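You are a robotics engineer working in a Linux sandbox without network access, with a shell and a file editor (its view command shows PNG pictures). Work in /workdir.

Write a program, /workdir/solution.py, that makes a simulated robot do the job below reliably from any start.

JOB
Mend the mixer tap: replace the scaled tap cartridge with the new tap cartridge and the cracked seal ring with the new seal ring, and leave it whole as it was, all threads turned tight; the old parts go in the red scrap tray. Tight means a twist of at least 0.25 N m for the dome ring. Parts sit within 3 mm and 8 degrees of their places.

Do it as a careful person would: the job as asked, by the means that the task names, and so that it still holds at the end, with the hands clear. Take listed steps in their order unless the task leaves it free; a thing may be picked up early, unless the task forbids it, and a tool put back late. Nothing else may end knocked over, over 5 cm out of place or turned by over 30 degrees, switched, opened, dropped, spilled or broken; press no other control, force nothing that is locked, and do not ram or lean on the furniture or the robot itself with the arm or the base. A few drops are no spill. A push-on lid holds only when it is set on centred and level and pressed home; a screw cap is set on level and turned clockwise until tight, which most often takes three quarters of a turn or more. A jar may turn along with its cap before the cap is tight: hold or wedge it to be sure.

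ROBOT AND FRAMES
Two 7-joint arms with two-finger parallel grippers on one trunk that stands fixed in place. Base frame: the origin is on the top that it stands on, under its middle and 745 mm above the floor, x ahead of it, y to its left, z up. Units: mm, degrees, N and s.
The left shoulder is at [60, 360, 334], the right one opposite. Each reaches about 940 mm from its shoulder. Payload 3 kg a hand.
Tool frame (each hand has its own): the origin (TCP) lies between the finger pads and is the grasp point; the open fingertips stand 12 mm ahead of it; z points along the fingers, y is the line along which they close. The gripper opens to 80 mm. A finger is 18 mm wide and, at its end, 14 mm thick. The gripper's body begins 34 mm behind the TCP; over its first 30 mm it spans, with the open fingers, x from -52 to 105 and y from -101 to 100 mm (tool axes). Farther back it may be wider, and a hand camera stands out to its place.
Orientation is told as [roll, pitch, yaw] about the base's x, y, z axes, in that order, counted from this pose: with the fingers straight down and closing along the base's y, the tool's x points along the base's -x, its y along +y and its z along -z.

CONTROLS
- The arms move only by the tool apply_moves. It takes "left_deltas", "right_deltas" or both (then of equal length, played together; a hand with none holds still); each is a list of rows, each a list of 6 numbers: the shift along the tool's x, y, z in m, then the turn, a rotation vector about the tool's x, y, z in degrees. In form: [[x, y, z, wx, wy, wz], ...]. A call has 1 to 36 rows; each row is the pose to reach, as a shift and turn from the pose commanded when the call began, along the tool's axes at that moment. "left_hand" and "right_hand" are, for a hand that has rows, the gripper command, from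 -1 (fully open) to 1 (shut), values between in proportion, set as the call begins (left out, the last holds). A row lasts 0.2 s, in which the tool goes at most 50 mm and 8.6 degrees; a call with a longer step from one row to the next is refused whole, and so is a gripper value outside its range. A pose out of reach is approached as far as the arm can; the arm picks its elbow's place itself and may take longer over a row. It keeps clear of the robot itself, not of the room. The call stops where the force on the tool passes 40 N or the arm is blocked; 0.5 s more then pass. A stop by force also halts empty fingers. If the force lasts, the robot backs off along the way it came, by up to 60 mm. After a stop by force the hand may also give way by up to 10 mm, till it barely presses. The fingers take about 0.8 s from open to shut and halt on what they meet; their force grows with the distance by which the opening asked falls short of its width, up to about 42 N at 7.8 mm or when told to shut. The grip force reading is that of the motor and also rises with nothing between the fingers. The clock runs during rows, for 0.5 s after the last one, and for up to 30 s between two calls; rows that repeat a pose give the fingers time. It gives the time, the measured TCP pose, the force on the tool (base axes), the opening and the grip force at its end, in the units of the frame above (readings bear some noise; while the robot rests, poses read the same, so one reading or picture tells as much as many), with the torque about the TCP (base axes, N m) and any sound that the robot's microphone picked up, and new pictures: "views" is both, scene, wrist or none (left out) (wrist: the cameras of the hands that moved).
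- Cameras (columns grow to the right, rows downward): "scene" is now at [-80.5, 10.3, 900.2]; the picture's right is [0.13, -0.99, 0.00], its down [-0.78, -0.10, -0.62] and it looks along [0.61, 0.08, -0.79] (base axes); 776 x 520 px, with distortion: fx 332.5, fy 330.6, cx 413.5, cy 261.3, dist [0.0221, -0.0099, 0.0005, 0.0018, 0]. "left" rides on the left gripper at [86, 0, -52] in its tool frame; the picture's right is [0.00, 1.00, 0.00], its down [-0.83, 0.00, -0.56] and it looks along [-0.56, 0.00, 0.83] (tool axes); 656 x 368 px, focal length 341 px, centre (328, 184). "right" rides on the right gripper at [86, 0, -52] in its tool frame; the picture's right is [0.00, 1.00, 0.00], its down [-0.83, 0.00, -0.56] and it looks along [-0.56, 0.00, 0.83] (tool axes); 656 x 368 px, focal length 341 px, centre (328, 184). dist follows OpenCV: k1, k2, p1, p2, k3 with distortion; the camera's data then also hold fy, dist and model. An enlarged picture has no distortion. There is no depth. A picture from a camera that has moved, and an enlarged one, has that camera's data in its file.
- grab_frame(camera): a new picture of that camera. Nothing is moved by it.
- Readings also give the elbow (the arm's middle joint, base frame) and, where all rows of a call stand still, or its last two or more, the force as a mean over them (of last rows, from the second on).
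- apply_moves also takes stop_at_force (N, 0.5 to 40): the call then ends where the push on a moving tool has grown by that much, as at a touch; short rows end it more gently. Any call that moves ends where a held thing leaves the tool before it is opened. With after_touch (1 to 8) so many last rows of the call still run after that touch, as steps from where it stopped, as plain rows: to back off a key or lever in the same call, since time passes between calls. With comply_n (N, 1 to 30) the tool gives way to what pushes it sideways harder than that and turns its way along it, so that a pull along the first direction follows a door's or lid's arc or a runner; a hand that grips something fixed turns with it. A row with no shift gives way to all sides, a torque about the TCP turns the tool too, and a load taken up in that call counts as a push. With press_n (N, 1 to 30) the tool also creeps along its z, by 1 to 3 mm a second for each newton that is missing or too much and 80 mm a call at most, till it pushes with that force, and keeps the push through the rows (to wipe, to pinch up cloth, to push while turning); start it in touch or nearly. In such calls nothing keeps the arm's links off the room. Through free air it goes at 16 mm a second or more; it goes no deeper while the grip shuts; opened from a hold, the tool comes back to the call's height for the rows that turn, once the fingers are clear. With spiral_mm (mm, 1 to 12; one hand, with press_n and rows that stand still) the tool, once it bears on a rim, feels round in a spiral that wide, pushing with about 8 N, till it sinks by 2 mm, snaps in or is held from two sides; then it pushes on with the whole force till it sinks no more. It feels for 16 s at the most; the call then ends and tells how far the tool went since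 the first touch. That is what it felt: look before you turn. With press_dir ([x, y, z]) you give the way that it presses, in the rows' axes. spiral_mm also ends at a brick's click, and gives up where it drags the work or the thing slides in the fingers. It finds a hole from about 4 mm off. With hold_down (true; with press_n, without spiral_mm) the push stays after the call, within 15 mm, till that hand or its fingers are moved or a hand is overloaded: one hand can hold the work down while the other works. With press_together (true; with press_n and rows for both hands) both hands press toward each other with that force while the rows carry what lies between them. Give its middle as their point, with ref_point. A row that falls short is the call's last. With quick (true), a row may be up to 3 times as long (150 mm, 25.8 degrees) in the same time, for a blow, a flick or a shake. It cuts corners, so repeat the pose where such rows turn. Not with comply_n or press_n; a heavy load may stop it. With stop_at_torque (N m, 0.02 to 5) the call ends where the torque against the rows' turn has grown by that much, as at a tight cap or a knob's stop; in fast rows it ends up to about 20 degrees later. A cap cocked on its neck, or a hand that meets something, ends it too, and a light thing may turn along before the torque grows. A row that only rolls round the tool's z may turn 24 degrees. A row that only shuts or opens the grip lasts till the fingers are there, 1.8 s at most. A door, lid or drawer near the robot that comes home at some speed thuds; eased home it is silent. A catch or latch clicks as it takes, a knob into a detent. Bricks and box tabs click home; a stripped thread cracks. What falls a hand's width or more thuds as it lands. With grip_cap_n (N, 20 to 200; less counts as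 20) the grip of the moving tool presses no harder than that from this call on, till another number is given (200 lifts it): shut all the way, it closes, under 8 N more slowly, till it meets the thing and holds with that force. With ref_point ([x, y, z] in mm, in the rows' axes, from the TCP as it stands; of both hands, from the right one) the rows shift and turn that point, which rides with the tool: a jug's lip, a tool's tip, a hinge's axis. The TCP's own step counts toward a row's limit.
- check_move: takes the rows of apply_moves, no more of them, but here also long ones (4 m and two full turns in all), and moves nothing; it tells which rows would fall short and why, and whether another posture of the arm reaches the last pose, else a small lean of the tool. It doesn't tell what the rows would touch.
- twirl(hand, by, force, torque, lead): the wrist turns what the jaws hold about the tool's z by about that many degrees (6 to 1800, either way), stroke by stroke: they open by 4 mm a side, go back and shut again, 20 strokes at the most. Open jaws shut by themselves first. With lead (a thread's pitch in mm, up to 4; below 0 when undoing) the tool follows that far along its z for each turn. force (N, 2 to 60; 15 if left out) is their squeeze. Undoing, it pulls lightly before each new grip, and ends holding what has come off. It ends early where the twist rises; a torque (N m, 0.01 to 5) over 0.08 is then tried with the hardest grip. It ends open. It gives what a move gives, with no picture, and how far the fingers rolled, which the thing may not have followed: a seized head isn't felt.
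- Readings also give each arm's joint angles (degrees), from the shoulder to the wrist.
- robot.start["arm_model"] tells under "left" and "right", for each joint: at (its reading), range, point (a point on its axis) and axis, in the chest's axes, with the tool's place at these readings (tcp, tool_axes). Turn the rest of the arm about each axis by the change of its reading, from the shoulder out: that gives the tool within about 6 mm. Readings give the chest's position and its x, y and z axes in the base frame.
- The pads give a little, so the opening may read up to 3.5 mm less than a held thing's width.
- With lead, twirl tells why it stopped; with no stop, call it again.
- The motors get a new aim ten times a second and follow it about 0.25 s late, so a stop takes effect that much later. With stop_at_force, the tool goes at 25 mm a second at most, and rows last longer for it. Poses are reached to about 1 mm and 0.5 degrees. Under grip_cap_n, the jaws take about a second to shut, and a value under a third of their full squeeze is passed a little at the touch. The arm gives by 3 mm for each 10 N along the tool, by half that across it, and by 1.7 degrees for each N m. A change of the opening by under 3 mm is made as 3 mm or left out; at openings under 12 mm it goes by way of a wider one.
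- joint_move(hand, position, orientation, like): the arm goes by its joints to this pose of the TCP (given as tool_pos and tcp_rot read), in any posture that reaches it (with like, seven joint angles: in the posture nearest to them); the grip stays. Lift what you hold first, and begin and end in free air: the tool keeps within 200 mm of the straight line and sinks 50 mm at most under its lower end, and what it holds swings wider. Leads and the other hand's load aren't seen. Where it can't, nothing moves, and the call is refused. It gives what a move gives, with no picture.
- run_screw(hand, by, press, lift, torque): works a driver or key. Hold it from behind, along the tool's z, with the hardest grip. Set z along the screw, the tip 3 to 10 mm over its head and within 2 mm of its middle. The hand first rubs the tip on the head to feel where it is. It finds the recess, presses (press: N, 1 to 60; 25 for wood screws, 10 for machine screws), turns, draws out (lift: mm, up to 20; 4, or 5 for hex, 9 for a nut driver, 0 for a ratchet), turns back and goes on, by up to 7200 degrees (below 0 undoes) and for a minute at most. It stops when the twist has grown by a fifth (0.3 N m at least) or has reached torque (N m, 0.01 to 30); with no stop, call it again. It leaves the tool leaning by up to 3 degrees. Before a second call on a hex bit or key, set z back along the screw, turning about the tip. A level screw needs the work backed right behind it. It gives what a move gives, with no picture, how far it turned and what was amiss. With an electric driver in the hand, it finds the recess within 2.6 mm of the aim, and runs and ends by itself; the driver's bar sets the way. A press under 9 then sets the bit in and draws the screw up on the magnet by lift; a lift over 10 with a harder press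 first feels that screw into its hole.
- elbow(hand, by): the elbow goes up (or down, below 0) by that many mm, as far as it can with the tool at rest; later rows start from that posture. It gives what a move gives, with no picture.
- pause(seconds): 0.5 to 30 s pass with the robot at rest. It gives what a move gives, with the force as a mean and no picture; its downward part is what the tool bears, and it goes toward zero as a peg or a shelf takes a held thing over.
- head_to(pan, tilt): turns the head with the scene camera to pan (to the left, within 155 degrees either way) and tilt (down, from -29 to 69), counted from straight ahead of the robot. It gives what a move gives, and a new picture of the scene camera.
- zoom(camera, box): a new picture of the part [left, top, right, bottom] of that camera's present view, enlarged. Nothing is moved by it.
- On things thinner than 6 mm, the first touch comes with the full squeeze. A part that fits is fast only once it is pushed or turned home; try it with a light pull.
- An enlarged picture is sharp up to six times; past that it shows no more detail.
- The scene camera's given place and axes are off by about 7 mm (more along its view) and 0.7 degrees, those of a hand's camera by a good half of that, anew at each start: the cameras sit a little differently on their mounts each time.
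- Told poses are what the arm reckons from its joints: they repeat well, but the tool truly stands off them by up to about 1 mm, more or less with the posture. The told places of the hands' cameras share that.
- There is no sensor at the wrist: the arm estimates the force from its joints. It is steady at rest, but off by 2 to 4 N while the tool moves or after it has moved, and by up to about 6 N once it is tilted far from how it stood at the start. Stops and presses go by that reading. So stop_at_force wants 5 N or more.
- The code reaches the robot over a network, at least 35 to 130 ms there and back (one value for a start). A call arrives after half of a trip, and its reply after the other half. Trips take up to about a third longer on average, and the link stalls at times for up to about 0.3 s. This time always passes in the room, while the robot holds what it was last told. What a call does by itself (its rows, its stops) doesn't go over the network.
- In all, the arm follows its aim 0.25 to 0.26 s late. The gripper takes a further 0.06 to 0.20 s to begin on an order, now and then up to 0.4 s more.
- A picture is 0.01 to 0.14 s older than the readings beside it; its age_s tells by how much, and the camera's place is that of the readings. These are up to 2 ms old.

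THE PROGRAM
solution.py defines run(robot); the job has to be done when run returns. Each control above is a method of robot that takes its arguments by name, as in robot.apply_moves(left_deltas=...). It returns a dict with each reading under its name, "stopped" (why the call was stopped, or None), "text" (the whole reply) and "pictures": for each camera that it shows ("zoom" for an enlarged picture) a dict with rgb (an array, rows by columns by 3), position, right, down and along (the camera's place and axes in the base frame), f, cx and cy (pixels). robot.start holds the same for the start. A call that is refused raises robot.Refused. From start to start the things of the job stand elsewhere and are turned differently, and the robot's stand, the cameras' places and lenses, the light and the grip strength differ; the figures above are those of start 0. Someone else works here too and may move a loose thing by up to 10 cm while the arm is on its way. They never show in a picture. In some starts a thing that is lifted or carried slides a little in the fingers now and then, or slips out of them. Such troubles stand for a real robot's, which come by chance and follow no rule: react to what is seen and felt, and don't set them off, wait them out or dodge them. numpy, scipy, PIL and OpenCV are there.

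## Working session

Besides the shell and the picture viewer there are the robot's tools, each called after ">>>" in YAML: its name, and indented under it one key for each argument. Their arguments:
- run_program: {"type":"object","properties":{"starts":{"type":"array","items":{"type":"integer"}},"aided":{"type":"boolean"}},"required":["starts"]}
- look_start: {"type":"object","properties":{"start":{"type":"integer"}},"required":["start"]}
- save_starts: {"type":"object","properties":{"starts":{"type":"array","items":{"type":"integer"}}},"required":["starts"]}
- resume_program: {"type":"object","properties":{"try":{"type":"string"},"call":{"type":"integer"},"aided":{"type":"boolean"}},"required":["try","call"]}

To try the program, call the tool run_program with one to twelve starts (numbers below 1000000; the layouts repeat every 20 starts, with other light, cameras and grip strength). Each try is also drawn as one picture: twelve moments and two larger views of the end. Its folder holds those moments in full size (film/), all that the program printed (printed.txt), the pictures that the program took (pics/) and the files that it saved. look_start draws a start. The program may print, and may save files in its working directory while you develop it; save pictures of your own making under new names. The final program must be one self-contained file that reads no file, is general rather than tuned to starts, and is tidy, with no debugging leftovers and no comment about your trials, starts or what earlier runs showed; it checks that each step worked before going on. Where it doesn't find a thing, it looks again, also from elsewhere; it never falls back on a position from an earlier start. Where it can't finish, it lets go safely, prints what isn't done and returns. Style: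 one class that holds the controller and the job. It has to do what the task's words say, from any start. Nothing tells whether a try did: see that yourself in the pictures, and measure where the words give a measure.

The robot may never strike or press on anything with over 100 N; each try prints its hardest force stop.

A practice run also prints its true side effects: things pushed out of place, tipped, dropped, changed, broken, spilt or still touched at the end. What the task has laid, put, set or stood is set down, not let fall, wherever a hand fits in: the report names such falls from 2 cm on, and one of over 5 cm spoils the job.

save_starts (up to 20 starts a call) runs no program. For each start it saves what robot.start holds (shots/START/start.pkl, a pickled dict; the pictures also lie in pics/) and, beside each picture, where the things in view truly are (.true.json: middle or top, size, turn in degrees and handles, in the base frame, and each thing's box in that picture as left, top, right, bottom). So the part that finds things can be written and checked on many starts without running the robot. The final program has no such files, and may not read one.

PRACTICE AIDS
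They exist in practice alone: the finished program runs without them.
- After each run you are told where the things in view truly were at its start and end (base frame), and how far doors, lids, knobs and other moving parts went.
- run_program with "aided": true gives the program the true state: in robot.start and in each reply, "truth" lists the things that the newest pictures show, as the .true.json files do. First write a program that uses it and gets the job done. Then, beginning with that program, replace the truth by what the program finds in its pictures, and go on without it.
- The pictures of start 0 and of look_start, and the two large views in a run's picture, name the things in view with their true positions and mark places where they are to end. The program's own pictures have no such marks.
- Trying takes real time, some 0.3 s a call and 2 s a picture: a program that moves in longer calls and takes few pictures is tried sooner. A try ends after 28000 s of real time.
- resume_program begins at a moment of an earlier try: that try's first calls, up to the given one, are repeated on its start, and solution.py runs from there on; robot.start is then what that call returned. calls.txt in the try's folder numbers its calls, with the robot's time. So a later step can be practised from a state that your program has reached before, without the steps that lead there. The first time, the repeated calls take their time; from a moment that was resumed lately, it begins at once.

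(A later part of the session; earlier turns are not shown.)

View /workdir/runs/081_start105/film.png

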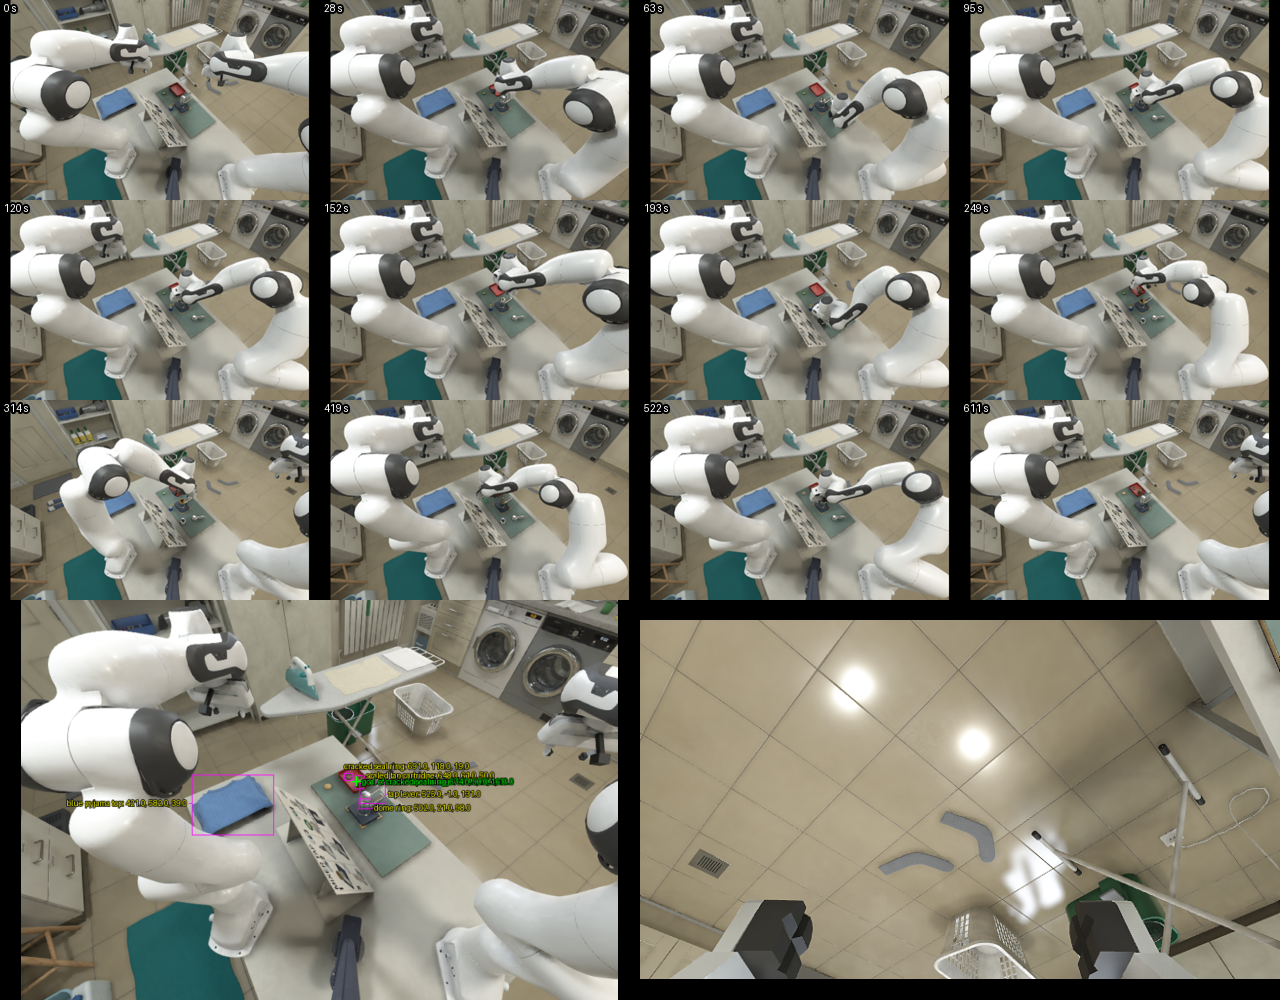

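```bash
cd /workdir && cp solution.py dev/final_081.py && ls runs/081_start105 && cat runs/081_start105/printed.txt && grep -n -i "thud\|crack" runs/081_start10[056]/calls.txt | head
```

```text
calls.txt
film
film.png
pics
printed.txt
solution.py
Trouble in taking the dome ring off: the dome ring slipped out of the fingers
The tap is mended.
```

>>> run_program:
  starts: [108,109,110,111,112,113,114,115,116,117,118,119]
  aided: false

```text
start 108: the program ran to its end; ended at 536 s after 342 calls; force stops 0; side effects: none; picture: runs/082_start108/film.png
truly, at the start (base frame, mm): tap cartridge middle [454.0, 134.0, 46.0], turned -77.0 degrees; seal ring middle [541.0, 202.0, 23.0], turned 45.0 degrees; dome ring middle [431.0, 21.0, 98.0], turned 45.0 degrees; tap lever middle [454.0, -2.0, 131.0], turned 45.0 degrees; red scrap tray top [580.0, 51.0, 16.0], turned 142.0 degrees; tap body middle [450.0, 2.0, 54.0], turned 45.0 degrees; scrap tray middle [580.0, 51.0, 25.0], turned 142.0 degrees; mixer tap board middle [442.0, 11.0, 11.0], turned 45.0 degrees; mixer tap leaflet middle [216.0, 206.0, 133.0], turned 31.0 degrees
truly, at the end (base frame, mm): tap cartridge middle [433.0, 21.0, 98.0], turned 45.0 degrees; seal ring middle [431.0, 22.0, 99.0], turned 60.0 degrees; dome ring middle [432.0, 22.0, 98.0], turned -175.0 degrees; tap lever middle [454.0, -2.0, 131.0], turned 44.0 degrees; scaled tap cartridge middle [551.0, 74.0, 50.0], turned 37.0 degrees; cracked seal ring middle [611.0, 27.0, 19.0], turned 22.0 degrees; red scrap tray top [580.0, 51.0, 16.0], turned 142.0 degrees; blue pyjama top middle [350.0, 582.0, 39.0], its own corners (two of the hem, then the upper outer ends) [[538.0, 566.0, 2.0], [334.0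, 769.0, 2.0], [316.0, 647.0, 47.0], [410.0, 546.0, 47.0]], the middle of its top edge [420.0, 654.0, 47.0], 43% lying open
Trouble in fitting the dome ring: the dome ring has moved
The tap is mended.

start 109: the program ran to its end; ended at 538 s after 319 calls; force stops 0; side effects: none; picture: runs/082_start109/film.png
truly, at the start (base frame, mm): tap cartridge middle [428.0, 219.0, 46.0], turned 116.0 degrees; seal ring middle [506.0, 237.0, 23.0], turned 45.0 degrees; dome ring middle [396.0, 57.0, 98.0], turned 45.0 degrees; tap lever middle [419.0, 34.0, 131.0], turned 45.0 degrees; red scrap tray top [568.0, 125.0, 16.0], turned 45.0 degrees; tap body middle [415.0, 38.0, 54.0], turned 45.0 degrees; mixer tap board middle [407.0, 46.0, 11.0], turned 45.0 degrees; scrap tray middle [568.0, 125.0, 25.0], turned 45.0 degrees; mixer tap leaflet middle [199.0, 217.0, 133.0], turned 44.0 degrees
truly, at the end (base frame, mm): tap cartridge middle [396.0, 57.0, 98.0], turned 45.0 degrees; seal ring middle [396.0, 57.0, 99.0], turned 13.0 degrees; dome ring middle [395.0, 57.0, 98.0], turned 150.0 degrees; tap lever middle [418.0, 34.0, 131.0], turned 44.0 degrees; scaled tap cartridge middle [542.0, 96.0, 50.0], turned 45.0 degrees; cracked seal ring middle [594.0, 155.0, 19.0], turned 152.0 degrees; red scrap tray top [568.0, 126.0, 16.0], turned 45.0 degrees; blue pyjama top middle [315.0, 618.0, 39.0], its own corners (two of the hem, then the upper outer ends) [[503.0, 601.0, 2.0], [298.0, 804.0, 2.0], [281.0, 682.0, 47.0], [375.0, 582.0, 47.0]], the middle of its top edge [385.0, 689.0, 47.0], 43% lying open
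The tap is mended.

start 110: the program ran to its end; ended at 509 s after 324 calls; force stops 0; side effects: none; picture: runs/082_start110/film.png
truly, at the start (base frame, mm): tap cartridge middle [529.0, 267.0, 46.0], turned -34.0 degrees; seal ring middle [541.0, 202.0, 23.0], turned 45.0 degrees; dome ring middle [431.0, 21.0, 98.0], turned 45.0 degrees; tap lever middle [454.0, -2.0, 131.0], turned 45.0 degrees; red scrap tray top [585.0, 115.0, 16.0], turned -125.0 degrees; tap body middle [450.0, 2.0, 54.0], turned 45.0 degrees; scrap tray middle [585.0, 115.0, 25.0], turned -125.0 degrees; mixer tap board middle [442.0, 11.0, 11.0], turned 45.0 degrees; mixer tap leaflet middle [222.0, 208.0, 133.0], turned 38.0 degrees
truly, at the end (base frame, mm): tap cartridge middle [432.0, 21.0, 98.0], turned 45.0 degrees; seal ring middle [432.0, 22.0, 99.0], turned 60.0 degrees; dome ring middle [431.0, 22.0, 98.0], turned 155.0 degrees; tap lever middle [454.0, -1.0, 131.0], turned 44.0 degrees; scaled tap cartridge middle [565.0, 82.0, 50.0], turned 40.0 degrees; cracked seal ring middle [609.0, 147.0, 19.0], turned 145.0 degrees; red scrap tray top [586.0, 115.0, 16.0], turned -125.0 degrees; blue pyjama top middle [350.0, 582.0, 39.0], its own corners (two of the hem, then the upper outer ends) [[538.0, 566.0, 2.0], [334.0, 769.0, 2.0], [316.0, 647.0, 47.0], [410.0, 546.0, 47.0]], the middle of its top edge [420.0, 654.0, 47.0], 43% lying open
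The tap is mended.

start 111: the program ran to its end; ended at 658 s after 391 calls; force stops 1, the hardest at 40 N; side effects: none; picture: runs/082_start111/film.png
truly, at the start (base frame, mm): tap cartridge middle [638.0, 252.0, 16.0], turned 136.0 degrees; seal ring middle [541.0, 202.0, 23.0], turned 45.0 degrees; dome ring middle [431.0, 21.0, 98.0], turned 45.0 degrees; tap lever middle [454.0, -2.0, 131.0], turned 45.0 degrees; red scrap tray top [603.0, 90.0, 16.0], turned 45.0 degrees; scrap tray middle [603.0, 90.0, 25.0], turned 45.0 degrees; tap body middle [450.0, 2.0, 54.0], turned 45.0 degrees; mixer tap board middle [442.0, 11.0, 11.0], turned 45.0 degrees
truly, at the end (base frame, mm): tap cartridge middle [432.0, 19.0, 98.0], turned 46.0 degrees; seal ring middle [431.0, 19.0, 99.0], turned 7.0 degrees; dome ring middle [431.0, 21.0, 98.0], turned 178.0 degrees; tap lever middle [454.0, -2.0, 131.0], turned 46.0 degrees; scaled tap cartridge middle [576.0, 59.0, 50.0], turned 47.0 degrees; cracked seal ring middle [630.0, 116.0, 19.0], turned 150.0 degrees; red scrap tray top [603.0, 89.0, 16.0], turned 45.0 degrees; blue pyjama top middle [350.0, 582.0, 39.0], its own corners (two of the hem, then the upper outer ends) [[538.0, 566.0, 2.0], [334.0, 769.0, 2.0], [316.0, 647.0, 47.0], [410.0, 546.0, 47.0]], the middle of its top edge [420.0, 654.0, 47.0], 43% lying open
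Trouble in fitting the new seal ring: the new seal ring doesn't sit right in the fingers
The tap is mended.

start 112: the program ran to its end; ended at 612 s after 366 calls; force stops 0; side effects: none; picture: runs/082_start112/film.png
truly, at the start (base frame, mm): tap cartridge middle [692.0, 278.0, 17.0], turned -45.0 degrees; seal ring middle [612.0, 202.0, 23.0], turned 45.0 degrees; dome ring middle [502.0, 21.0, 98.0], turned 45.0 degrees; tap lever middle [525.0, -2.0, 131.0], turned 45.0 degrees; red scrap tray top [674.0, 90.0, 16.0], turned 45.0 degrees; scrap tray middle [674.0, 90.0, 25.0], turned 45.0 degrees; tap body middle [521.0, 2.0, 54.0], turned 45.0 degrees; blue pyjama top middle [421.0, 582.0, 39.0], its own corners (two of the hem, then the upper outer ends) [[609.0, 566.0, 2.0], [404.0, 769.0, 2.0], [387.0, 647.0, 47.0], [481.0, 546.0, 47.0]], the middle of its top edge [491.0, 654.0, 47.0], 43% lying open; mixer tap board middle [513.0, 11.0, 11.0], turned 45.0 degrees; mixer tap leaflet middle [263.0, 130.0, 133.0], turned 51.0 degrees
truly, at the end (base frame, mm): tap cartridge middle [503.0, 20.0, 98.0], turned 45.0 degrees; seal ring middle [502.0, 21.0, 99.0], turned 22.0 degrees; dome ring middle [502.0, 21.0, 98.0], turned 167.0 degrees; tap lever middle [525.0, -2.0, 131.0], turned 45.0 degrees; scaled tap cartridge middle [647.0, 61.0, 50.0], turned 46.0 degrees; cracked seal ring middle [702.0, 116.0, 19.0], turned 157.0 degrees; red scrap tray top [674.0, 90.0, 16.0], turned 45.0 degrees; blue pyjama top middle [421.0, 582.0, 39.0], its own corners (two of the hem, then the upper outer ends) [[609.0, 566.0, 2.0], [404.0, 769.0, 2.0], [387.0, 647.0, 47.0], [481.0, 546.0, 47.0]], the middle of its top edge [491.0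, 654.0, 47.0], 43% lying open
The tap is mended.

start 113: the program ran to its end; ended at 515 s after 321 calls; force stops 0; side effects: none; picture: runs/082_start113/film.png
truly, at the start (base frame, mm): tap cartridge middle [422.0, 104.0, 46.0], turned -122.0 degrees; seal ring middle [506.0, 166.0, 23.0], turned 45.0 degrees; dome ring middle [396.0, -14.0, 98.0], turned 45.0 degrees; tap lever middle [419.0, -37.0, 131.0], turned 45.0 degrees; red scrap tray top [557.0, 55.0, 16.0], turned -154.0 degrees; scrap tray middle [557.0, 55.0, 25.0], turned -154.0 degrees; mixer tap leaflet middle [217.0, 170.0, 133.0], turned 45.0 degrees; blue pyjama top middle [315.0, 547.0, 39.0], its own corners (two of the hem, then the upper outer ends) [[503.0, 531.0, 2.0], [298.0, 734.0, 2.0], [281.0, 611.0, 47.0], [375.0, 511.0, 47.0]], the middle of its top edge [385.0, 619.0, 47.0], 43% lying open; tap body middle [415.0, -33.0, 54.0], turned 45.0 degrees
truly, at the end (base frame, mm): tap cartridge middle [396.0, -15.0, 98.0], turned 45.0 degrees; seal ring middle [395.0, -14.0, 99.0], turned 59.0 degrees; dome ring middle [396.0, -14.0, 98.0], turned 153.0 degrees; tap lever middle [418.0, -37.0, 131.0], turned 45.0 degrees; scaled tap cartridge middle [523.0, 37.0, 50.0], turned 41.0 degrees; cracked seal ring middle [592.0, 73.0, 19.0], turned 101.0 degrees; red scrap tray top [557.0, 55.0, 16.0], turned -154.0 degrees; blue pyjama top middle [315.0, 547.0, 39.0], its own corners (two of the hem, then the upper outer ends) [[503.0, 531.0, 2.0], [298.0, 734.0, 2.0], [281.0, 611.0, 47.0], [375.0, 511.0, 47.0]], the middle of its top edge [385.0, 619.0, 47.0], 43% lying open
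The tap is mended.

start 114: the program ran to its end; ended at 545 s after 329 calls; force stops 0; side effects: none; picture: runs/082_start114/film.png
truly, at the start (base frame, mm): tap cartridge middle [472.0, 255.0, 46.0], turned 122.0 degrees; seal ring middle [541.0, 272.0, 23.0], turned 45.0 degrees; dome ring middle [431.0, 92.0, 98.0], turned 45.0 degrees; tap lever middle [454.0, 69.0, 131.0], turned 45.0 degrees; red scrap tray top [603.0, 161.0, 16.0], turned 45.0 degrees; mixer tap leaflet middle [259.0, 243.0, 133.0], turned 44.0 degrees; tap body middle [450.0, 73.0, 54.0], turned 45.0 degrees; mixer tap board middle [442.0, 81.0, 11.0], turned 45.0 degrees
truly, at the end (base frame, mm): tap cartridge middle [432.0, 92.0, 98.0], turned 46.0 degrees; seal ring middle [431.0, 93.0, 99.0], turned 13.0 degrees; dome ring middle [431.0, 93.0, 98.0], turned 170.0 degrees; tap lever middle [453.0, 69.0, 131.0], turned 44.0 degrees; scaled tap cartridge middle [577.0, 131.0, 50.0], turned 45.0 degrees; cracked seal ring middle [631.0, 189.0, 19.0], turned 135.0 degrees; red scrap tray top [603.0, 161.0, 16.0], turned 45.0 degrees; blue pyjama top middle [350.0, 653.0, 39.0], its own corners (two of the hem, then the upper outer ends) [[538.0, 637.0, 2.0], [334.0, 840.0, 2.0], [316.0, 718.0, 47.0], [410.0, 617.0, 47.0]], the middle of its top edge [420.0, 725.0, 47.0], 43% lying open
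The tap is mended.

start 115: the program ran to its end; ended at 640 s after 369 calls; force stops 0; side effects: none; picture: runs/082_start115/film.png
truly, at the start (base frame, mm): tap cartridge middle [594.0, 139.0, 46.0], turned -47.0 degrees; seal ring middle [612.0, 202.0, 23.0], turned 45.0 degrees; dome ring middle [502.0, 21.0, 98.0], turned 45.0 degrees; tap lever middle [525.0, -2.0, 131.0], turned 45.0 degrees; red scrap tray top [674.0, 90.0, 16.0], turned 45.0 degrees; tap body middle [521.0, 2.0, 54.0], turned 45.0 degrees; mixer tap board middle [513.0, 11.0, 11.0], turned 45.0 degrees; blue pyjama top middle [421.0, 582.0, 39.0], its own corners (two of the hem, then the upper outer ends) [[609.0, 566.0, 2.0], [404.0, 769.0, 2.0], [387.0, 647.0, 47.0], [481.0, 546.0, 47.0]], the middle of its top edge [491.0, 654.0, 47.0], 43% lying open; mixer tap leaflet middle [276.0, 165.0, 133.0], turned 37.0 degrees; scrap tray middle [674.0, 90.0, 25.0], turned 45.0 degrees
truly, at the end (base frame, mm): tap cartridge middle [505.0, 20.0, 98.0], turned 45.0 degrees; seal ring middle [504.0, 21.0, 99.0], turned 31.0 degrees; dome ring middle [503.0, 21.0, 98.0], turned -165.0 degrees; tap lever middle [526.0, -2.0, 131.0], turned 44.0 degrees; scaled tap cartridge middle [648.0, 62.0, 50.0], turned 46.0 degrees; cracked seal ring middle [703.0, 117.0, 19.0], turned 135.0 degrees; red scrap tray top [674.0, 90.0, 16.0], turned 45.0 degrees; blue pyjama top middle [421.0, 582.0, 39.0], its own corners (two of the hem, then the upper outer ends) [[609.0, 566.0, 2.0], [404.0, 769.0, 2.0], [387.0, 647.0, 47.0], [481.0, 546.0, 47.0]], the middle of its top edge [491.0, 654.0, 47.0], 43% lying open
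Trouble in fitting the dome ring: the dome ring slipped out of the fingers
The tap is mended.

start 116: the program ran to its end; ended at 579 s after 340 calls; force stops 0; side effects: none; picture: runs/082_start116/film.png
truly, at the start (base frame, mm): tap cartridge middle [434.0, 101.0, 46.0], turned -142.0 degrees; seal ring middle [612.0, 202.0, 23.0], turned 45.0 degrees; dome ring middle [502.0, 21.0, 98.0], turned 45.0 degrees; tap lever middle [525.0, -2.0, 131.0], turned 45.0 degrees; red scrap tray top [674.0, 90.0, 16.0], turned 45.0 degrees; scrap tray middle [674.0, 90.0, 25.0], turned 45.0 degrees; mixer tap leaflet middle [287.0, 156.0, 133.0], turned 43.0 degrees; tap body middle [521.0, 2.0, 54.0], turned 45.0 degrees; blue pyjama top middle [421.0, 582.0, 39.0], its own corners (two of the hem, then the upper outer ends) [[609.0, 566.0, 2.0], [404.0, 769.0, 2.0], [387.0, 647.0, 47.0], [481.0, 546.0, 47.0]], the middle of its top edge [491.0, 654.0, 47.0], 43% lying open; mixer tap board middle [513.0, 11.0, 11.0], turned 45.0 degrees
truly, at the end (base frame, mm): tap cartridge middle [502.0, 20.0, 98.0], turned 45.0 degrees; seal ring middle [500.0, 21.0, 99.0], turned 31.0 degrees; dome ring middle [501.0, 21.0, 98.0], turned -154.0 degrees; tap lever middle [525.0, -1.0, 131.0], turned 46.0 degrees; scaled tap cartridge middle [646.0, 61.0, 50.0], turned 46.0 degrees; cracked seal ring middle [700.0, 117.0, 19.0], turned 150.0 degrees; red scrap tray top [673.0, 90.0, 16.0], turned 45.0 degrees; blue pyjama top middle [421.0, 582.0, 39.0], its own corners (two of the hem, then the upper outer ends) [[609.0, 566.0, 2.0], [404.0, 769.0, 2.0], [387.0, 647.0, 47.0], [481.0, 546.0, 47.0]], the middle of its top edge [491.0, 654.0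, 47.0], 43% lying open
The tap is mended.

start 117: the program ran to its end; ended at 625 s after 353 calls; force stops 0; side effects: none; picture: runs/082_start117/film.png
truly, at the start (base frame, mm): tap cartridge middle [429.0, 159.0, 46.0], turned -75.0 degrees; seal ring middle [541.0, 202.0, 23.0], turned 45.0 degrees; dome ring middle [431.0, 21.0, 98.0], turned 45.0 degrees; tap lever middle [454.0, -2.0, 131.0], turned 45.0 degrees; red scrap tray top [561.0, 68.0, 16.0], turned -48.0 degrees; tap body middle [450.0, 2.0, 54.0], turned 45.0 degrees; mixer tap leaflet middle [258.0, 199.0, 133.0], turned 41.0 degrees; mixer tap board middle [442.0, 11.0, 11.0], turned 45.0 degrees; scrap tray middle [561.0, 68.0, 25.0], turned -48.0 degrees
truly, at the end (base frame, mm): tap cartridge middle [432.0, 19.0, 98.0], turned 45.0 degrees; seal ring middle [431.0, 20.0, 99.0], turned 44.0 degrees; dome ring middle [431.0, 21.0, 98.0], turned 177.0 degrees; tap lever middle [454.0, -3.0, 131.0], turned 43.0 degrees; scaled tap cartridge middle [536.0, 95.0, 50.0], turned 42.0 degrees; cracked seal ring middle [588.0, 39.0, 19.0], turned 12.0 degrees; red scrap tray top [562.0, 68.0, 16.0], turned -48.0 degrees; blue pyjama top middle [350.0, 582.0, 39.0], its own corners (two of the hem, then the upper outer ends) [[538.0, 566.0, 2.0], [334.0, 769.0, 2.0], [316.0, 647.0, 47.0], [410.0, 546.0, 47.0]], the middle of its top edge [420.0, 654.0, 47.0], 43% lying open
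Trouble in fitting the lever: the lever slipped out of the fingers
The tap is mended.

start 118: the program ran to its end; ended at 545 s after 330 calls; force stops 0; side effects: none; picture: runs/082_start118/film.png
truly, at the start (base frame, mm): tap cartridge middle [431.0, 140.0, 46.0], turned 79.0 degrees; seal ring middle [541.0, 202.0, 23.0], turned 45.0 degrees; dome ring middle [431.0, 21.0, 98.0], turned 45.0 degrees; tap lever middle [454.0, -2.0, 131.0], turned 45.0 degrees; red scrap tray top [580.0, 65.0, 16.0], turned 151.0 degrees; mixer tap leaflet middle [231.0, 189.0, 133.0], turned 48.0 degrees; tap body middle [450.0, 2.0, 54.0], turned 45.0 degrees
truly, at the end (base frame, mm): tap cartridge middle [433.0, 19.0, 98.0], turned 45.0 degrees; seal ring middle [432.0, 20.0, 99.0], turned 45.0 degrees; dome ring middle [432.0, 20.0, 98.0], turned 160.0 degrees; tap lever middle [455.0, -3.0, 131.0], turned 45.0 degrees; scaled tap cartridge middle [547.0, 82.0, 50.0], turned 45.0 degrees; cracked seal ring middle [614.0, 45.0, 19.0], turned 47.0 degrees; red scrap tray top [580.0, 65.0, 16.0], turned 151.0 degrees; blue pyjama top middle [350.0, 582.0, 39.0], its own corners (two of the hem, then the upper outer ends) [[538.0, 566.0, 2.0], [334.0, 769.0, 2.0], [316.0, 647.0, 47.0], [410.0, 546.0, 47.0]], the middle of its top edge [420.0, 654.0, 47.0], 43% lying open
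The tap is mended.

start 119: the program ran to its end; ended at 520 s after 318 calls; force stops 0; side effects: none; picture: runs/082_start119/film.png
truly, at the start (base frame, mm): tap cartridge middle [502.0, 156.0, 46.0], turned 30.0 degrees; seal ring middle [541.0, 202.0, 23.0], turned 45.0 degrees; dome ring middle [431.0, 21.0, 98.0], turned 45.0 degrees; tap lever middle [454.0, -2.0, 131.0], turned 45.0 degrees; red scrap tray top [603.0, 90.0, 16.0], turned 45.0 degrees; mixer tap leaflet middle [252.0, 175.0, 133.0], turned 42.0 degrees; scrap tray middle [603.0, 90.0, 25.0], turned 45.0 degrees; tap body middle [450.0, 2.0, 54.0], turned 45.0 degrees; mixer tap board middle [442.0, 11.0, 11.0], turned 45.0 degrees; blue pyjama top middle [350.0, 582.0, 39.0], its own corners (two of the hem, then the upper outer ends) [[538.0, 566.0, 2.0], [334.0, 769.0, 2.0], [316.0, 647.0, 47.0], [410.0, 546.0, 47.0]], the middle of its top edge [420.0, 654.0, 47.0], 43% lying open
truly, at the end (base frame, mm): tap cartridge middle [432.0, 21.0, 98.0], turned 45.0 degrees; seal ring middle [430.0, 22.0, 99.0], turned 15.0 degrees; dome ring middle [431.0, 21.0, 98.0], turned 150.0 degrees; tap lever middle [453.0, -2.0, 131.0], turned 44.0 degrees; scaled tap cartridge middle [576.0, 61.0, 50.0], turned 45.0 degrees; cracked seal ring middle [631.0, 117.0, 19.0], turned 150.0 degrees; red scrap tray top [603.0, 90.0, 16.0], turned 45.0 degrees; blue pyjama top middle [350.0, 582.0, 39.0], its own corners (two of the hem, then the upper outer ends) [[538.0, 566.0, 2.0], [334.0, 769.0, 2.0], [316.0, 647.0, 47.0], [410.0, 546.0, 47.0]], the middle of its top edge [420.0, 654.0, 47.0], 43% lying open
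The tap is mended.
```

>>> run_program:
  starts: [120,121,122,123,124,125,126,127,128,129,130,131]
  aided: false

```text
start 120: the program ran to its end; ended at 568 s after 338 calls; force stops 0; side effects: none; picture: runs/083_start120/film.png
truly, at the start (base frame, mm): tap cartridge middle [479.0, 140.0, 46.0], turned -72.0 degrees; seal ring middle [612.0, 202.0, 23.0], turned 45.0 degrees; dome ring middle [502.0, 21.0, 98.0], turned 45.0 degrees; tap lever middle [525.0, -2.0, 131.0], turned 45.0 degrees; red scrap tray top [674.0, 90.0, 16.0], turned 45.0 degrees; mixer tap leaflet middle [270.0, 176.0, 133.0], turned 44.0 degrees; tap body middle [521.0, 2.0, 54.0], turned 45.0 degrees; scrap tray middle [674.0, 90.0, 25.0], turned 45.0 degrees; mixer tap board middle [513.0, 11.0, 11.0], turned 45.0 degrees
truly, at the end (base frame, mm): tap cartridge middle [503.0, 20.0, 98.0], turned 44.0 degrees; seal ring middle [502.0, 21.0, 99.0], turned 30.0 degrees; dome ring middle [501.0, 21.0, 98.0], turned -165.0 degrees; tap lever middle [524.0, -2.0, 131.0], turned 43.0 degrees; scaled tap cartridge middle [647.0, 61.0, 50.0], turned 45.0 degrees; cracked seal ring middle [701.0, 118.0, 19.0], turned 134.0 degrees; red scrap tray top [674.0, 90.0, 16.0], turned 45.0 degrees; blue pyjama top middle [421.0, 582.0, 39.0], its own corners (two of the hem, then the upper outer ends) [[609.0, 566.0, 2.0], [404.0, 769.0, 2.0], [387.0, 647.0, 47.0], [481.0, 546.0, 47.0]], the middle of its top edge [491.0, 654.0, 47.0], 43% lying open
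The tap is mended.

start 121: the program ran to its end; ended at 623 s after 374 calls; force stops 0; side effects: none; picture: runs/083_start121/film.png
truly, at the start (base frame, mm): tap cartridge middle [568.0, 112.0, 46.0], turned -11.0 degrees; seal ring middle [612.0, 202.0, 23.0], turned 45.0 degrees; dome ring middle [502.0, 21.0, 98.0], turned 45.0 degrees; tap lever middle [525.0, -2.0, 131.0], turned 45.0 degrees; red scrap tray top [674.0, 90.0, 16.0], turned 45.0 degrees; mixer tap leaflet middle [263.0, 151.0, 133.0], turned 54.0 degrees; tap body middle [521.0, 2.0, 54.0], turned 45.0 degrees; scrap tray middle [674.0, 90.0, 25.0], turned 45.0 degrees; mixer tap board middle [513.0, 11.0, 11.0], turned 45.0 degrees; blue pyjama top middle [421.0, 582.0, 39.0], its own corners (two of the hem, then the upper outer ends) [[609.0, 566.0, 2.0], [404.0, 769.0, 2.0], [387.0, 647.0, 47.0], [481.0, 546.0, 47.0]], the middle of its top edge [491.0, 654.0, 47.0], 43% lying open
truly, at the end (base frame, mm): tap cartridge middle [503.0, 21.0, 98.0], turned 45.0 degrees; seal ring middle [502.0, 21.0, 99.0], turned 36.0 degrees; dome ring middle [501.0, 21.0, 98.0], turned 149.0 degrees; tap lever middle [524.0, -1.0, 131.0], turned 45.0 degrees; scaled tap cartridge middle [648.0, 62.0, 50.0], turned 45.0 degrees; cracked seal ring middle [702.0, 119.0, 19.0], turned 135.0 degrees; red scrap tray top [674.0, 90.0, 16.0], turned 45.0 degrees; blue pyjama top middle [421.0, 582.0, 39.0], its own corners (two of the hem, then the upper outer ends) [[609.0, 566.0, 2.0], [404.0, 769.0, 2.0], [387.0, 647.0, 47.0], [481.0, 546.0, 47.0]], the middle of its top edge [491.0, 654.0, 47.0], 43% lying open
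Trouble in fitting the dome ring: the dome ring slipped out of the fingers
The tap is mended.

start 122: the program ran to its end; ended at 508 s after 323 calls; force stops 0; side effects: none; picture: runs/083_start122/film.png
truly, at the start (base frame, mm): tap cartridge middle [508.0, 147.0, 46.0], turned 19.0 degrees; seal ring middle [541.0, 202.0, 23.0], turned 45.0 degrees; dome ring middle [431.0, 21.0, 98.0], turned 45.0 degrees; tap lever middle [454.0, -2.0, 131.0], turned 45.0 degrees; red scrap tray top [603.0, 90.0, 16.0], turned 45.0 degrees; mixer tap leaflet middle [248.0, 187.0, 133.0], turned 43.0 degrees; scrap tray middle [603.0, 90.0, 25.0], turned 45.0 degrees; tap body middle [450.0, 2.0, 54.0], turned 45.0 degrees; mixer tap board middle [442.0, 11.0, 11.0], turned 45.0 degrees
truly, at the end (base frame, mm): tap cartridge middle [433.0, 20.0, 98.0], turned 45.0 degrees; seal ring middle [432.0, 21.0, 99.0], turned 29.0 degrees; dome ring middle [431.0, 21.0, 98.0], turned 152.0 degrees; tap lever middle [454.0, -3.0, 131.0], turned 44.0 degrees; scaled tap cartridge middle [578.0, 60.0, 50.0], turned 46.0 degrees; cracked seal ring middle [631.0, 117.0, 19.0], turned 136.0 degrees; red scrap tray top [603.0, 90.0, 16.0], turned 45.0 degrees; blue pyjama top middle [350.0, 582.0, 39.0], its own corners (two of the hem, then the upper outer ends) [[538.0, 566.0, 2.0], [334.0, 769.0, 2.0], [316.0, 647.0, 47.0], [410.0, 546.0, 47.0]], the middle of its top edge [420.0, 654.0, 47.0], 43% lying open
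The tap is mended.

start 123: the program ran to its end; ended at 597 s after 355 calls; force stops 1, the hardest at 42 N; side effects: none; picture: runs/083_start123/film.png
truly, at the start (base frame, mm): tap cartridge middle [547.0, 214.0, 46.0], turned -131.0 degrees; seal ring middle [612.0, 202.0, 23.0], turned 45.0 degrees; dome ring middle [502.0, 21.0, 98.0], turned 45.0 degrees; tap lever middle [525.0, -2.0, 131.0], turned 45.0 degrees; red scrap tray top [672.0, 130.0, 16.0], turned -129.0 degrees; tap body middle [521.0, 2.0, 54.0], turned 45.0 degrees; mixer tap board middle [513.0, 11.0, 11.0], turned 45.0 degrees; scrap tray middle [672.0, 130.0, 25.0], turned -129.0 degrees; mixer tap leaflet middle [260.0, 151.0, 133.0], turned 49.0 degrees
truly, at the end (base frame, mm): tap cartridge middle [503.0, 21.0, 98.0], turned 44.0 degrees; seal ring middle [503.0, 23.0, 99.0], turned 16.0 degrees; dome ring middle [502.0, 22.0, 98.0], turned 176.0 degrees; tap lever middle [525.0, -2.0, 131.0], turned 43.0 degrees; scaled tap cartridge middle [648.0, 100.0, 50.0], turned 51.0 degrees; cracked seal ring middle [698.0, 160.0, 19.0], turned -54.0 degrees; red scrap tray top [672.0, 131.0, 16.0], turned -129.0 degrees; blue pyjama top middle [421.0, 582.0, 39.0], its own corners (two of the hem, then the upper outer ends) [[609.0, 566.0, 2.0], [404.0, 769.0, 2.0], [387.0, 647.0, 47.0], [481.0, 546.0, 47.0]], the middle of its top edge [491.0, 654.0, 47.0], 43% lying open
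Trouble in fitting the dome ring: the dome ring has moved
The tap is mended.

start 124: the program ran to its end; ended at 527 s after 329 calls; force stops 0; side effects: none; picture: runs/083_start124/film.png
truly, at the start (base frame, mm): tap cartridge middle [484.0, 123.0, 46.0], turned 74.0 degrees; seal ring middle [541.0, 202.0, 23.0], turned 45.0 degrees; dome ring middle [431.0, 21.0, 98.0], turned 45.0 degrees; tap lever middle [454.0, -2.0, 131.0], turned 45.0 degrees; red scrap tray top [603.0, 90.0, 16.0], turned 45.0 degrees; tap body middle [450.0, 2.0, 54.0], turned 45.0 degrees; scrap tray middle [603.0, 90.0, 25.0], turned 45.0 degrees; mixer tap board middle [442.0, 11.0, 11.0], turned 45.0 degrees; mixer tap leaflet middle [237.0, 170.0, 133.0], turned 42.0 degrees; blue pyjama top middle [350.0, 582.0, 39.0], its own corners (two of the hem, then the upper outer ends) [[538.0, 566.0, 2.0], [334.0, 769.0, 2.0], [316.0, 647.0, 47.0], [410.0, 546.0, 47.0]], the middle of its top edge [420.0, 654.0, 47.0], 43% lying open
truly, at the end (base frame, mm): tap cartridge middle [433.0, 19.0, 98.0], turned 45.0 degrees; seal ring middle [432.0, 20.0, 99.0], turned 30.0 degrees; dome ring middle [431.0, 21.0, 98.0], turned 151.0 degrees; tap lever middle [454.0, -3.0, 131.0], turned 45.0 degrees; scaled tap cartridge middle [577.0, 61.0, 50.0], turned 45.0 degrees; cracked seal ring middle [631.0, 116.0, 19.0], turned 150.0 degrees; red scrap tray top [603.0, 90.0, 16.0], turned 45.0 degrees; blue pyjama top middle [350.0, 582.0, 39.0], its own corners (two of the hem, then the upper outer ends) [[538.0, 566.0, 2.0], [334.0, 769.0, 2.0], [316.0, 647.0, 47.0], [410.0, 546.0, 47.0]], the middle of its top edge [420.0, 654.0, 47.0], 43% lying open
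The tap is mended.

start 125: the program ran to its end; ended at 592 s after 350 calls; force stops 0; side effects: none; picture: runs/083_start125/film.png
truly, at the start (base frame, mm): tap cartridge middle [454.0, 109.0, 46.0], turned 180.0 degrees; seal ring middle [612.0, 202.0, 23.0], turned 45.0 degrees; dome ring middle [502.0, 21.0, 98.0], turned 45.0 degrees; tap lever middle [525.0, -2.0, 131.0], turned 45.0 degrees; red scrap tray top [674.0, 90.0, 16.0], turned 45.0 degrees; mixer tap leaflet middle [273.0, 152.0, 133.0], turned 43.0 degrees; tap body middle [521.0, 2.0, 54.0], turned 45.0 degrees; scrap tray middle [674.0, 90.0, 25.0], turned 45.0 degrees; mixer tap board middle [513.0, 11.0, 11.0], turned 45.0 degrees
truly, at the end (base frame, mm): tap cartridge middle [503.0, 21.0, 98.0], turned 44.0 degrees; seal ring middle [502.0, 22.0, 99.0], turned 25.0 degrees; dome ring middle [502.0, 21.0, 98.0], turned 158.0 degrees; tap lever middle [525.0, -2.0, 131.0], turned 44.0 degrees; scaled tap cartridge middle [648.0, 63.0, 50.0], turned 44.0 degrees; cracked seal ring middle [702.0, 118.0, 19.0], turned 135.0 degrees; red scrap tray top [674.0, 90.0, 16.0], turned 45.0 degrees; blue pyjama top middle [421.0, 582.0, 39.0], its own corners (two of the hem, then the upper outer ends) [[609.0, 566.0, 2.0], [404.0, 769.0, 2.0], [387.0, 647.0, 47.0], [481.0, 546.0, 47.0]], the middle of its top edge [491.0, 654.0, 47.0], 43% lying open
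The tap is mended.

start 126: the program ran to its end; ended at 654 s after 372 calls; force stops 0; side effects: none; picture: runs/083_start126/film.png
truly, at the start (base frame, mm): tap cartridge middle [382.0, 113.0, 46.0], turned -174.0 degrees; seal ring middle [541.0, 202.0, 23.0], turned 45.0 degrees; dome ring middle [431.0, 21.0, 98.0], turned 45.0 degrees; tap lever middle [454.0, -2.0, 131.0], turned 45.0 degrees; red scrap tray top [603.0, 90.0, 16.0], turned 45.0 degrees; mixer tap leaflet middle [232.0, 204.0, 133.0], turned 39.0 degrees; tap body middle [450.0, 2.0, 54.0], turned 45.0 degrees; scrap tray middle [603.0, 90.0, 25.0], turned 45.0 degrees; mixer tap board middle [442.0, 11.0, 11.0], turned 45.0 degrees
truly, at the end (base frame, mm): tap cartridge middle [431.0, 20.0, 98.0], turned 45.0 degrees; seal ring middle [430.0, 21.0, 99.0], turned 39.0 degrees; dome ring middle [431.0, 21.0, 98.0], turned -137.0 degrees; tap lever middle [454.0, -2.0, 131.0], turned 45.0 degrees; scaled tap cartridge middle [575.0, 62.0, 50.0], turned 47.0 degrees; cracked seal ring middle [629.0, 117.0, 19.0], turned 148.0 degrees; red scrap tray top [603.0, 90.0, 16.0], turned 45.0 degrees; blue pyjama top middle [350.0, 582.0, 39.0], its own corners (two of the hem, then the upper outer ends) [[538.0, 566.0, 2.0], [334.0, 769.0, 2.0], [316.0, 647.0, 47.0], [410.0, 546.0, 47.0]], the middle of its top edge [420.0, 654.0, 47.0], 43% lying open
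Trouble in taking the lever off: the lever slipped out of the fingers
Trouble in taking the dome ring off: the dome ring slipped out of the fingers
Trouble in taking the dome ring off: the dome ring slipped out of the fingers
The tap is mended.

start 127: the program ran to its end; ended at 610 s after 366 calls; force stops 0; side effects: none; picture: runs/083_start127/film.png
truly, at the start (base frame, mm): tap cartridge middle [590.0, 318.0, 18.0], turned -42.0 degrees; seal ring middle [541.0, 202.0, 23.0], turned 45.0 degrees; dome ring middle [431.0, 21.0, 98.0], turned 45.0 degrees; tap lever middle [454.0, -2.0, 131.0], turned 45.0 degrees; red scrap tray top [593.0, 69.0, 16.0], turned -134.0 degrees; scrap tray middle [593.0, 69.0, 25.0], turned -134.0 degrees; tap body middle [450.0, 2.0, 54.0], turned 45.0 degrees; mixer tap board middle [442.0, 11.0, 11.0], turned 45.0 degrees; blue pyjama top middle [350.0, 582.0, 39.0], its own corners (two of the hem, then the upper outer ends) [[538.0, 566.0, 2.0], [334.0, 769.0, 2.0], [316.0, 647.0, 47.0], [410.0, 546.0, 47.0]], the middle of its top edge [420.0, 654.0, 47.0], 43% lying open; mixer tap leaflet middle [240.0, 217.0, 133.0], turned 53.0 degrees
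truly, at the end (base frame, mm): tap cartridge middle [433.0, 19.0, 98.0], turned 45.0 degrees; seal ring middle [433.0, 20.0, 99.0], turned 19.0 degrees; dome ring middle [432.0, 20.0, 98.0], turned -119.0 degrees; tap lever middle [454.0, -3.0, 131.0], turned 45.0 degrees; scaled tap cartridge middle [566.0, 40.0, 50.0], turned 45.0 degrees; cracked seal ring middle [620.0, 96.0, 19.0], turned 136.0 degrees; red scrap tray top [593.0, 69.0, 16.0], turned -134.0 degrees; blue pyjama top middle [350.0, 582.0, 39.0], its own corners (two of the hem, then the upper outer ends) [[538.0, 566.0, 2.0], [334.0, 769.0, 2.0], [316.0, 647.0, 47.0], [410.0, 546.0, 47.0]], the middle of its top edge [420.0, 654.0, 47.0], 43% lying open
The tap is mended.

start 128: the program ran to its end; ended at 512 s after 330 calls; force stops 0; side effects: none; picture: runs/083_start128/film.png
truly, at the start (base frame, mm): tap cartridge middle [454.0, 134.0, 46.0], turned -77.0 degrees; seal ring middle [541.0, 202.0, 23.0], turned 45.0 degrees; dome ring middle [431.0, 21.0, 98.0], turned 45.0 degrees; tap lever middle [454.0, -2.0, 131.0], turned 45.0 degrees; red scrap tray top [580.0, 51.0, 16.0], turned 142.0 degrees; mixer tap leaflet middle [216.0, 206.0, 133.0], turned 31.0 degrees; scrap tray middle [580.0, 51.0, 25.0], turned 142.0 degrees; tap body middle [450.0, 2.0, 54.0], turned 45.0 degrees; mixer tap board middle [442.0, 11.0, 11.0], turned 45.0 degrees
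truly, at the end (base frame, mm): tap cartridge middle [433.0, 22.0, 98.0], turned 45.0 degrees; seal ring middle [432.0, 23.0, 99.0], turned 61.0 degrees; dome ring middle [432.0, 22.0, 98.0], turned 153.0 degrees; tap lever middle [454.0, -1.0, 131.0], turned 44.0 degrees; scaled tap cartridge middle [552.0, 74.0, 50.0], turned 51.0 degrees; cracked seal ring middle [610.0, 28.0, 19.0], turned 38.0 degrees; red scrap tray top [580.0, 51.0, 16.0], turned 142.0 degrees; blue pyjama top middle [350.0, 582.0, 39.0], its own corners (two of the hem, then the upper outer ends) [[538.0, 566.0, 2.0], [334.0, 769.0, 2.0], [316.0, 647.0, 47.0], [410.0, 546.0, 47.0]], the middle of its top edge [420.0, 654.0, 47.0], 43% lying open
The tap is mended.

start 129: the program ran to its end; ended at 501 s after 318 calls; force stops 1, the hardest at 40 N; side effects: none; picture: runs/083_start129/film.png
truly, at the start (base frame, mm): tap cartridge middle [428.0, 219.0, 46.0], turned 116.0 degrees; seal ring middle [506.0, 237.0, 23.0], turned 45.0 degrees; dome ring middle [396.0, 57.0, 98.0], turned 45.0 degrees; tap lever middle [419.0, 34.0, 131.0], turned 45.0 degrees; red scrap tray top [568.0, 125.0, 16.0], turned 45.0 degrees; tap body middle [415.0, 38.0, 54.0], turned 45.0 degrees; scrap tray middle [568.0, 125.0, 25.0], turned 45.0 degrees; mixer tap board middle [407.0, 46.0, 11.0], turned 45.0 degrees; blue pyjama top middle [315.0, 618.0, 39.0], its own corners (two of the hem, then the upper outer ends) [[503.0, 601.0, 2.0], [298.0, 804.0, 2.0], [281.0, 682.0, 47.0], [375.0, 582.0, 47.0]], the middle of its top edge [385.0, 689.0, 47.0], 43% lying open; mixer tap leaflet middle [199.0, 217.0, 133.0], turned 44.0 degrees
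truly, at the end (base frame, mm): tap cartridge middle [396.0, 56.0, 98.0], turned 45.0 degrees; seal ring middle [395.0, 57.0, 99.0], turned 16.0 degrees; dome ring middle [396.0, 56.0, 98.0], turned 151.0 degrees; tap lever middle [418.0, 33.0, 131.0], turned 44.0 degrees; scaled tap cartridge middle [541.0, 96.0, 50.0], turned 45.0 degrees; cracked seal ring middle [595.0, 152.0, 19.0], turned 135.0 degrees; red scrap tray top [568.0, 125.0, 16.0], turned 45.0 degrees; blue pyjama top middle [315.0, 618.0, 39.0], its own corners (two of the hem, then the upper outer ends) [[503.0, 601.0, 2.0], [298.0, 804.0, 2.0], [281.0, 682.0, 47.0], [375.0, 582.0, 47.0]], the middle of its top edge [385.0, 689.0, 47.0], 43% lying open
The tap is mended.

start 130: the program ran to its end; ended at 527 s after 336 calls; force stops 0; side effects: none; picture: runs/083_start130/film.png
truly, at the start (base frame, mm): tap cartridge middle [529.0, 267.0, 46.0], turned -34.0 degrees; seal ring middle [541.0, 202.0, 23.0], turned 45.0 degrees; dome ring middle [431.0, 21.0, 98.0], turned 45.0 degrees; tap lever middle [454.0, -2.0, 131.0], turned 45.0 degrees; red scrap tray top [585.0, 115.0, 16.0], turned -125.0 degrees; tap body middle [450.0, 2.0, 54.0], turned 45.0 degrees; mixer tap board middle [442.0, 11.0, 11.0], turned 45.0 degrees; scrap tray middle [585.0, 115.0, 25.0], turned -125.0 degrees; mixer tap leaflet middle [222.0, 208.0, 133.0], turned 38.0 degrees
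truly, at the end (base frame, mm): tap cartridge middle [433.0, 20.0, 98.0], turned 43.0 degrees; seal ring middle [432.0, 21.0, 99.0], turned 47.0 degrees; dome ring middle [432.0, 21.0, 98.0], turned 152.0 degrees; tap lever middle [453.0, -3.0, 131.0], turned 41.0 degrees; scaled tap cartridge middle [564.0, 82.0, 50.0], turned 40.0 degrees; cracked seal ring middle [609.0, 146.0, 19.0], turned 145.0 degrees; red scrap tray top [586.0, 115.0, 16.0], turned -125.0 degrees; blue pyjama top middle [350.0, 582.0, 39.0], its own corners (two of the hem, then the upper outer ends) [[538.0, 566.0, 2.0], [334.0, 769.0, 2.0], [316.0, 647.0, 47.0], [410.0, 546.0, 47.0]], the middle of its top edge [420.0, 654.0, 47.0], 43% lying open
The tap is mended.

start 131: the program ran to its end; ended at 678 s after 383 calls; force stops 0; side effects: none; picture: runs/083_start131/film.png
truly, at the start (base frame, mm): tap cartridge middle [638.0, 252.0, 16.0], turned 136.0 degrees; seal ring middle [541.0, 202.0, 23.0], turned 45.0 degrees; dome ring middle [431.0, 21.0, 98.0], turned 45.0 degrees; tap lever middle [454.0, -2.0, 131.0], turned 45.0 degrees; red scrap tray top [603.0, 90.0, 16.0], turned 45.0 degrees; tap body middle [450.0, 2.0, 54.0], turned 45.0 degrees; scrap tray middle [603.0, 90.0, 25.0], turned 45.0 degrees; mixer tap board middle [442.0, 11.0, 11.0], turned 45.0 degrees; mixer tap leaflet middle [227.0, 181.0, 133.0], turned 45.0 degrees
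truly, at the end (base frame, mm): tap cartridge middle [433.0, 21.0, 98.0], turned 45.0 degrees; seal ring middle [432.0, 22.0, 99.0], turned 0.0 degrees; dome ring middle [431.0, 22.0, 98.0], turned 159.0 degrees; tap lever middle [455.0, 0.0, 131.0], turned 46.0 degrees; scaled tap cartridge middle [578.0, 61.0, 50.0], turned 45.0 degrees; cracked seal ring middle [631.0, 118.0, 19.0], turned 135.0 degrees; red scrap tray top [603.0, 90.0, 16.0], turned 45.0 degrees; blue pyjama top middle [350.0, 582.0, 39.0], its own corners (two of the hem, then the upper outer ends) [[538.0, 566.0, 2.0], [334.0, 769.0, 2.0], [316.0, 647.0, 47.0], [410.0, 546.0, 47.0]], the middle of its top edge [420.0, 654.0, 47.0], 43% lying open
Trouble in fitting the new seal ring: the new seal ring doesn't come off
The tap is mended.
```

```bash
cd /workdir && cmp solution.py runs/083_start131/solution.py && echo same && for d in runs/08[123]_start*; do n=$(grep -c Trouble $d/printed.txt); [ $n -gt 0 ] && { echo $d; grep Trouble $d/printed.txt; }; done; head -3 runs/083_start126/calls.txt; grep -n "stop_at_torque" runs/083_start126/calls.txt | tail -3; ls runs/083_start126/pics | tail -8; ls runs/083_start131/pics | tail -8
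```

```text
same
runs/081_start100
Trouble in fitting the lever: the lever slipped out of the fingers
runs/081_start105
Trouble in taking the dome ring off: the dome ring slipped out of the fingers
runs/081_start106
Trouble in fitting the lever: the lever slipped out of the fingers
runs/082_start108
Trouble in fitting the dome ring: the dome ring has moved
runs/082_start111
Trouble in fitting the new seal ring: the new seal ring doesn't sit right in the fingers
runs/082_start115
Trouble in fitting the dome ring: the dome ring slipped out of the fingers
runs/082_start117
Trouble in fitting the lever: the lever slipped out of the fingers
runs/083_start121
Trouble in fitting the dome ring: the dome ring slipped out of the fingers
runs/083_start123
Trouble in fitting the dome ring: the dome ring has moved
runs/083_start126
Trouble in taking the lever off: the lever slipped out of the fingers
Trouble in taking the dome ring off: the dome ring slipped out of the fingers
Trouble in taking the dome ring off: the dome ring slipped out of the fingers
runs/083_start131
Trouble in fitting the new seal ring: the new seal ring doesn't come off
1 2.3 s apply_moves
2 2.4 s zoom
3 6.3 s apply_moves
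407_right.json
407_right.png
409_right.json
409_right.png
411_right.json
411_right.png
413_right.json
413_right.png
417_right.json
417_right.png
419_right.json
419_right.png
421_right.json
421_right.png
423_right.json
423_right.png
```

```bash
cd /workdir && python3 - <<'E'
from PIL import Image
import glob
ims=[]
for s in (122,123,124,125,126,127,128,129,130,131):
    fs=sorted(glob.glob(f'runs/083_start{s}/pics/*_right.png'))
    ims.append((fs[-7],fs[-1]))
W,H=328,184
sheet=Image.new('RGB',(W*4,H*5))
for k,(a,b) in enumerate(ims):
    for j,f in enumerate((a,b)):
        sheet.paste(Image.open(f).convert('RGB').resize((W,H)),((k%2*2+j)*W,k//2*H))
sheet.save('v.png')
E
```

```text
(no output)
```

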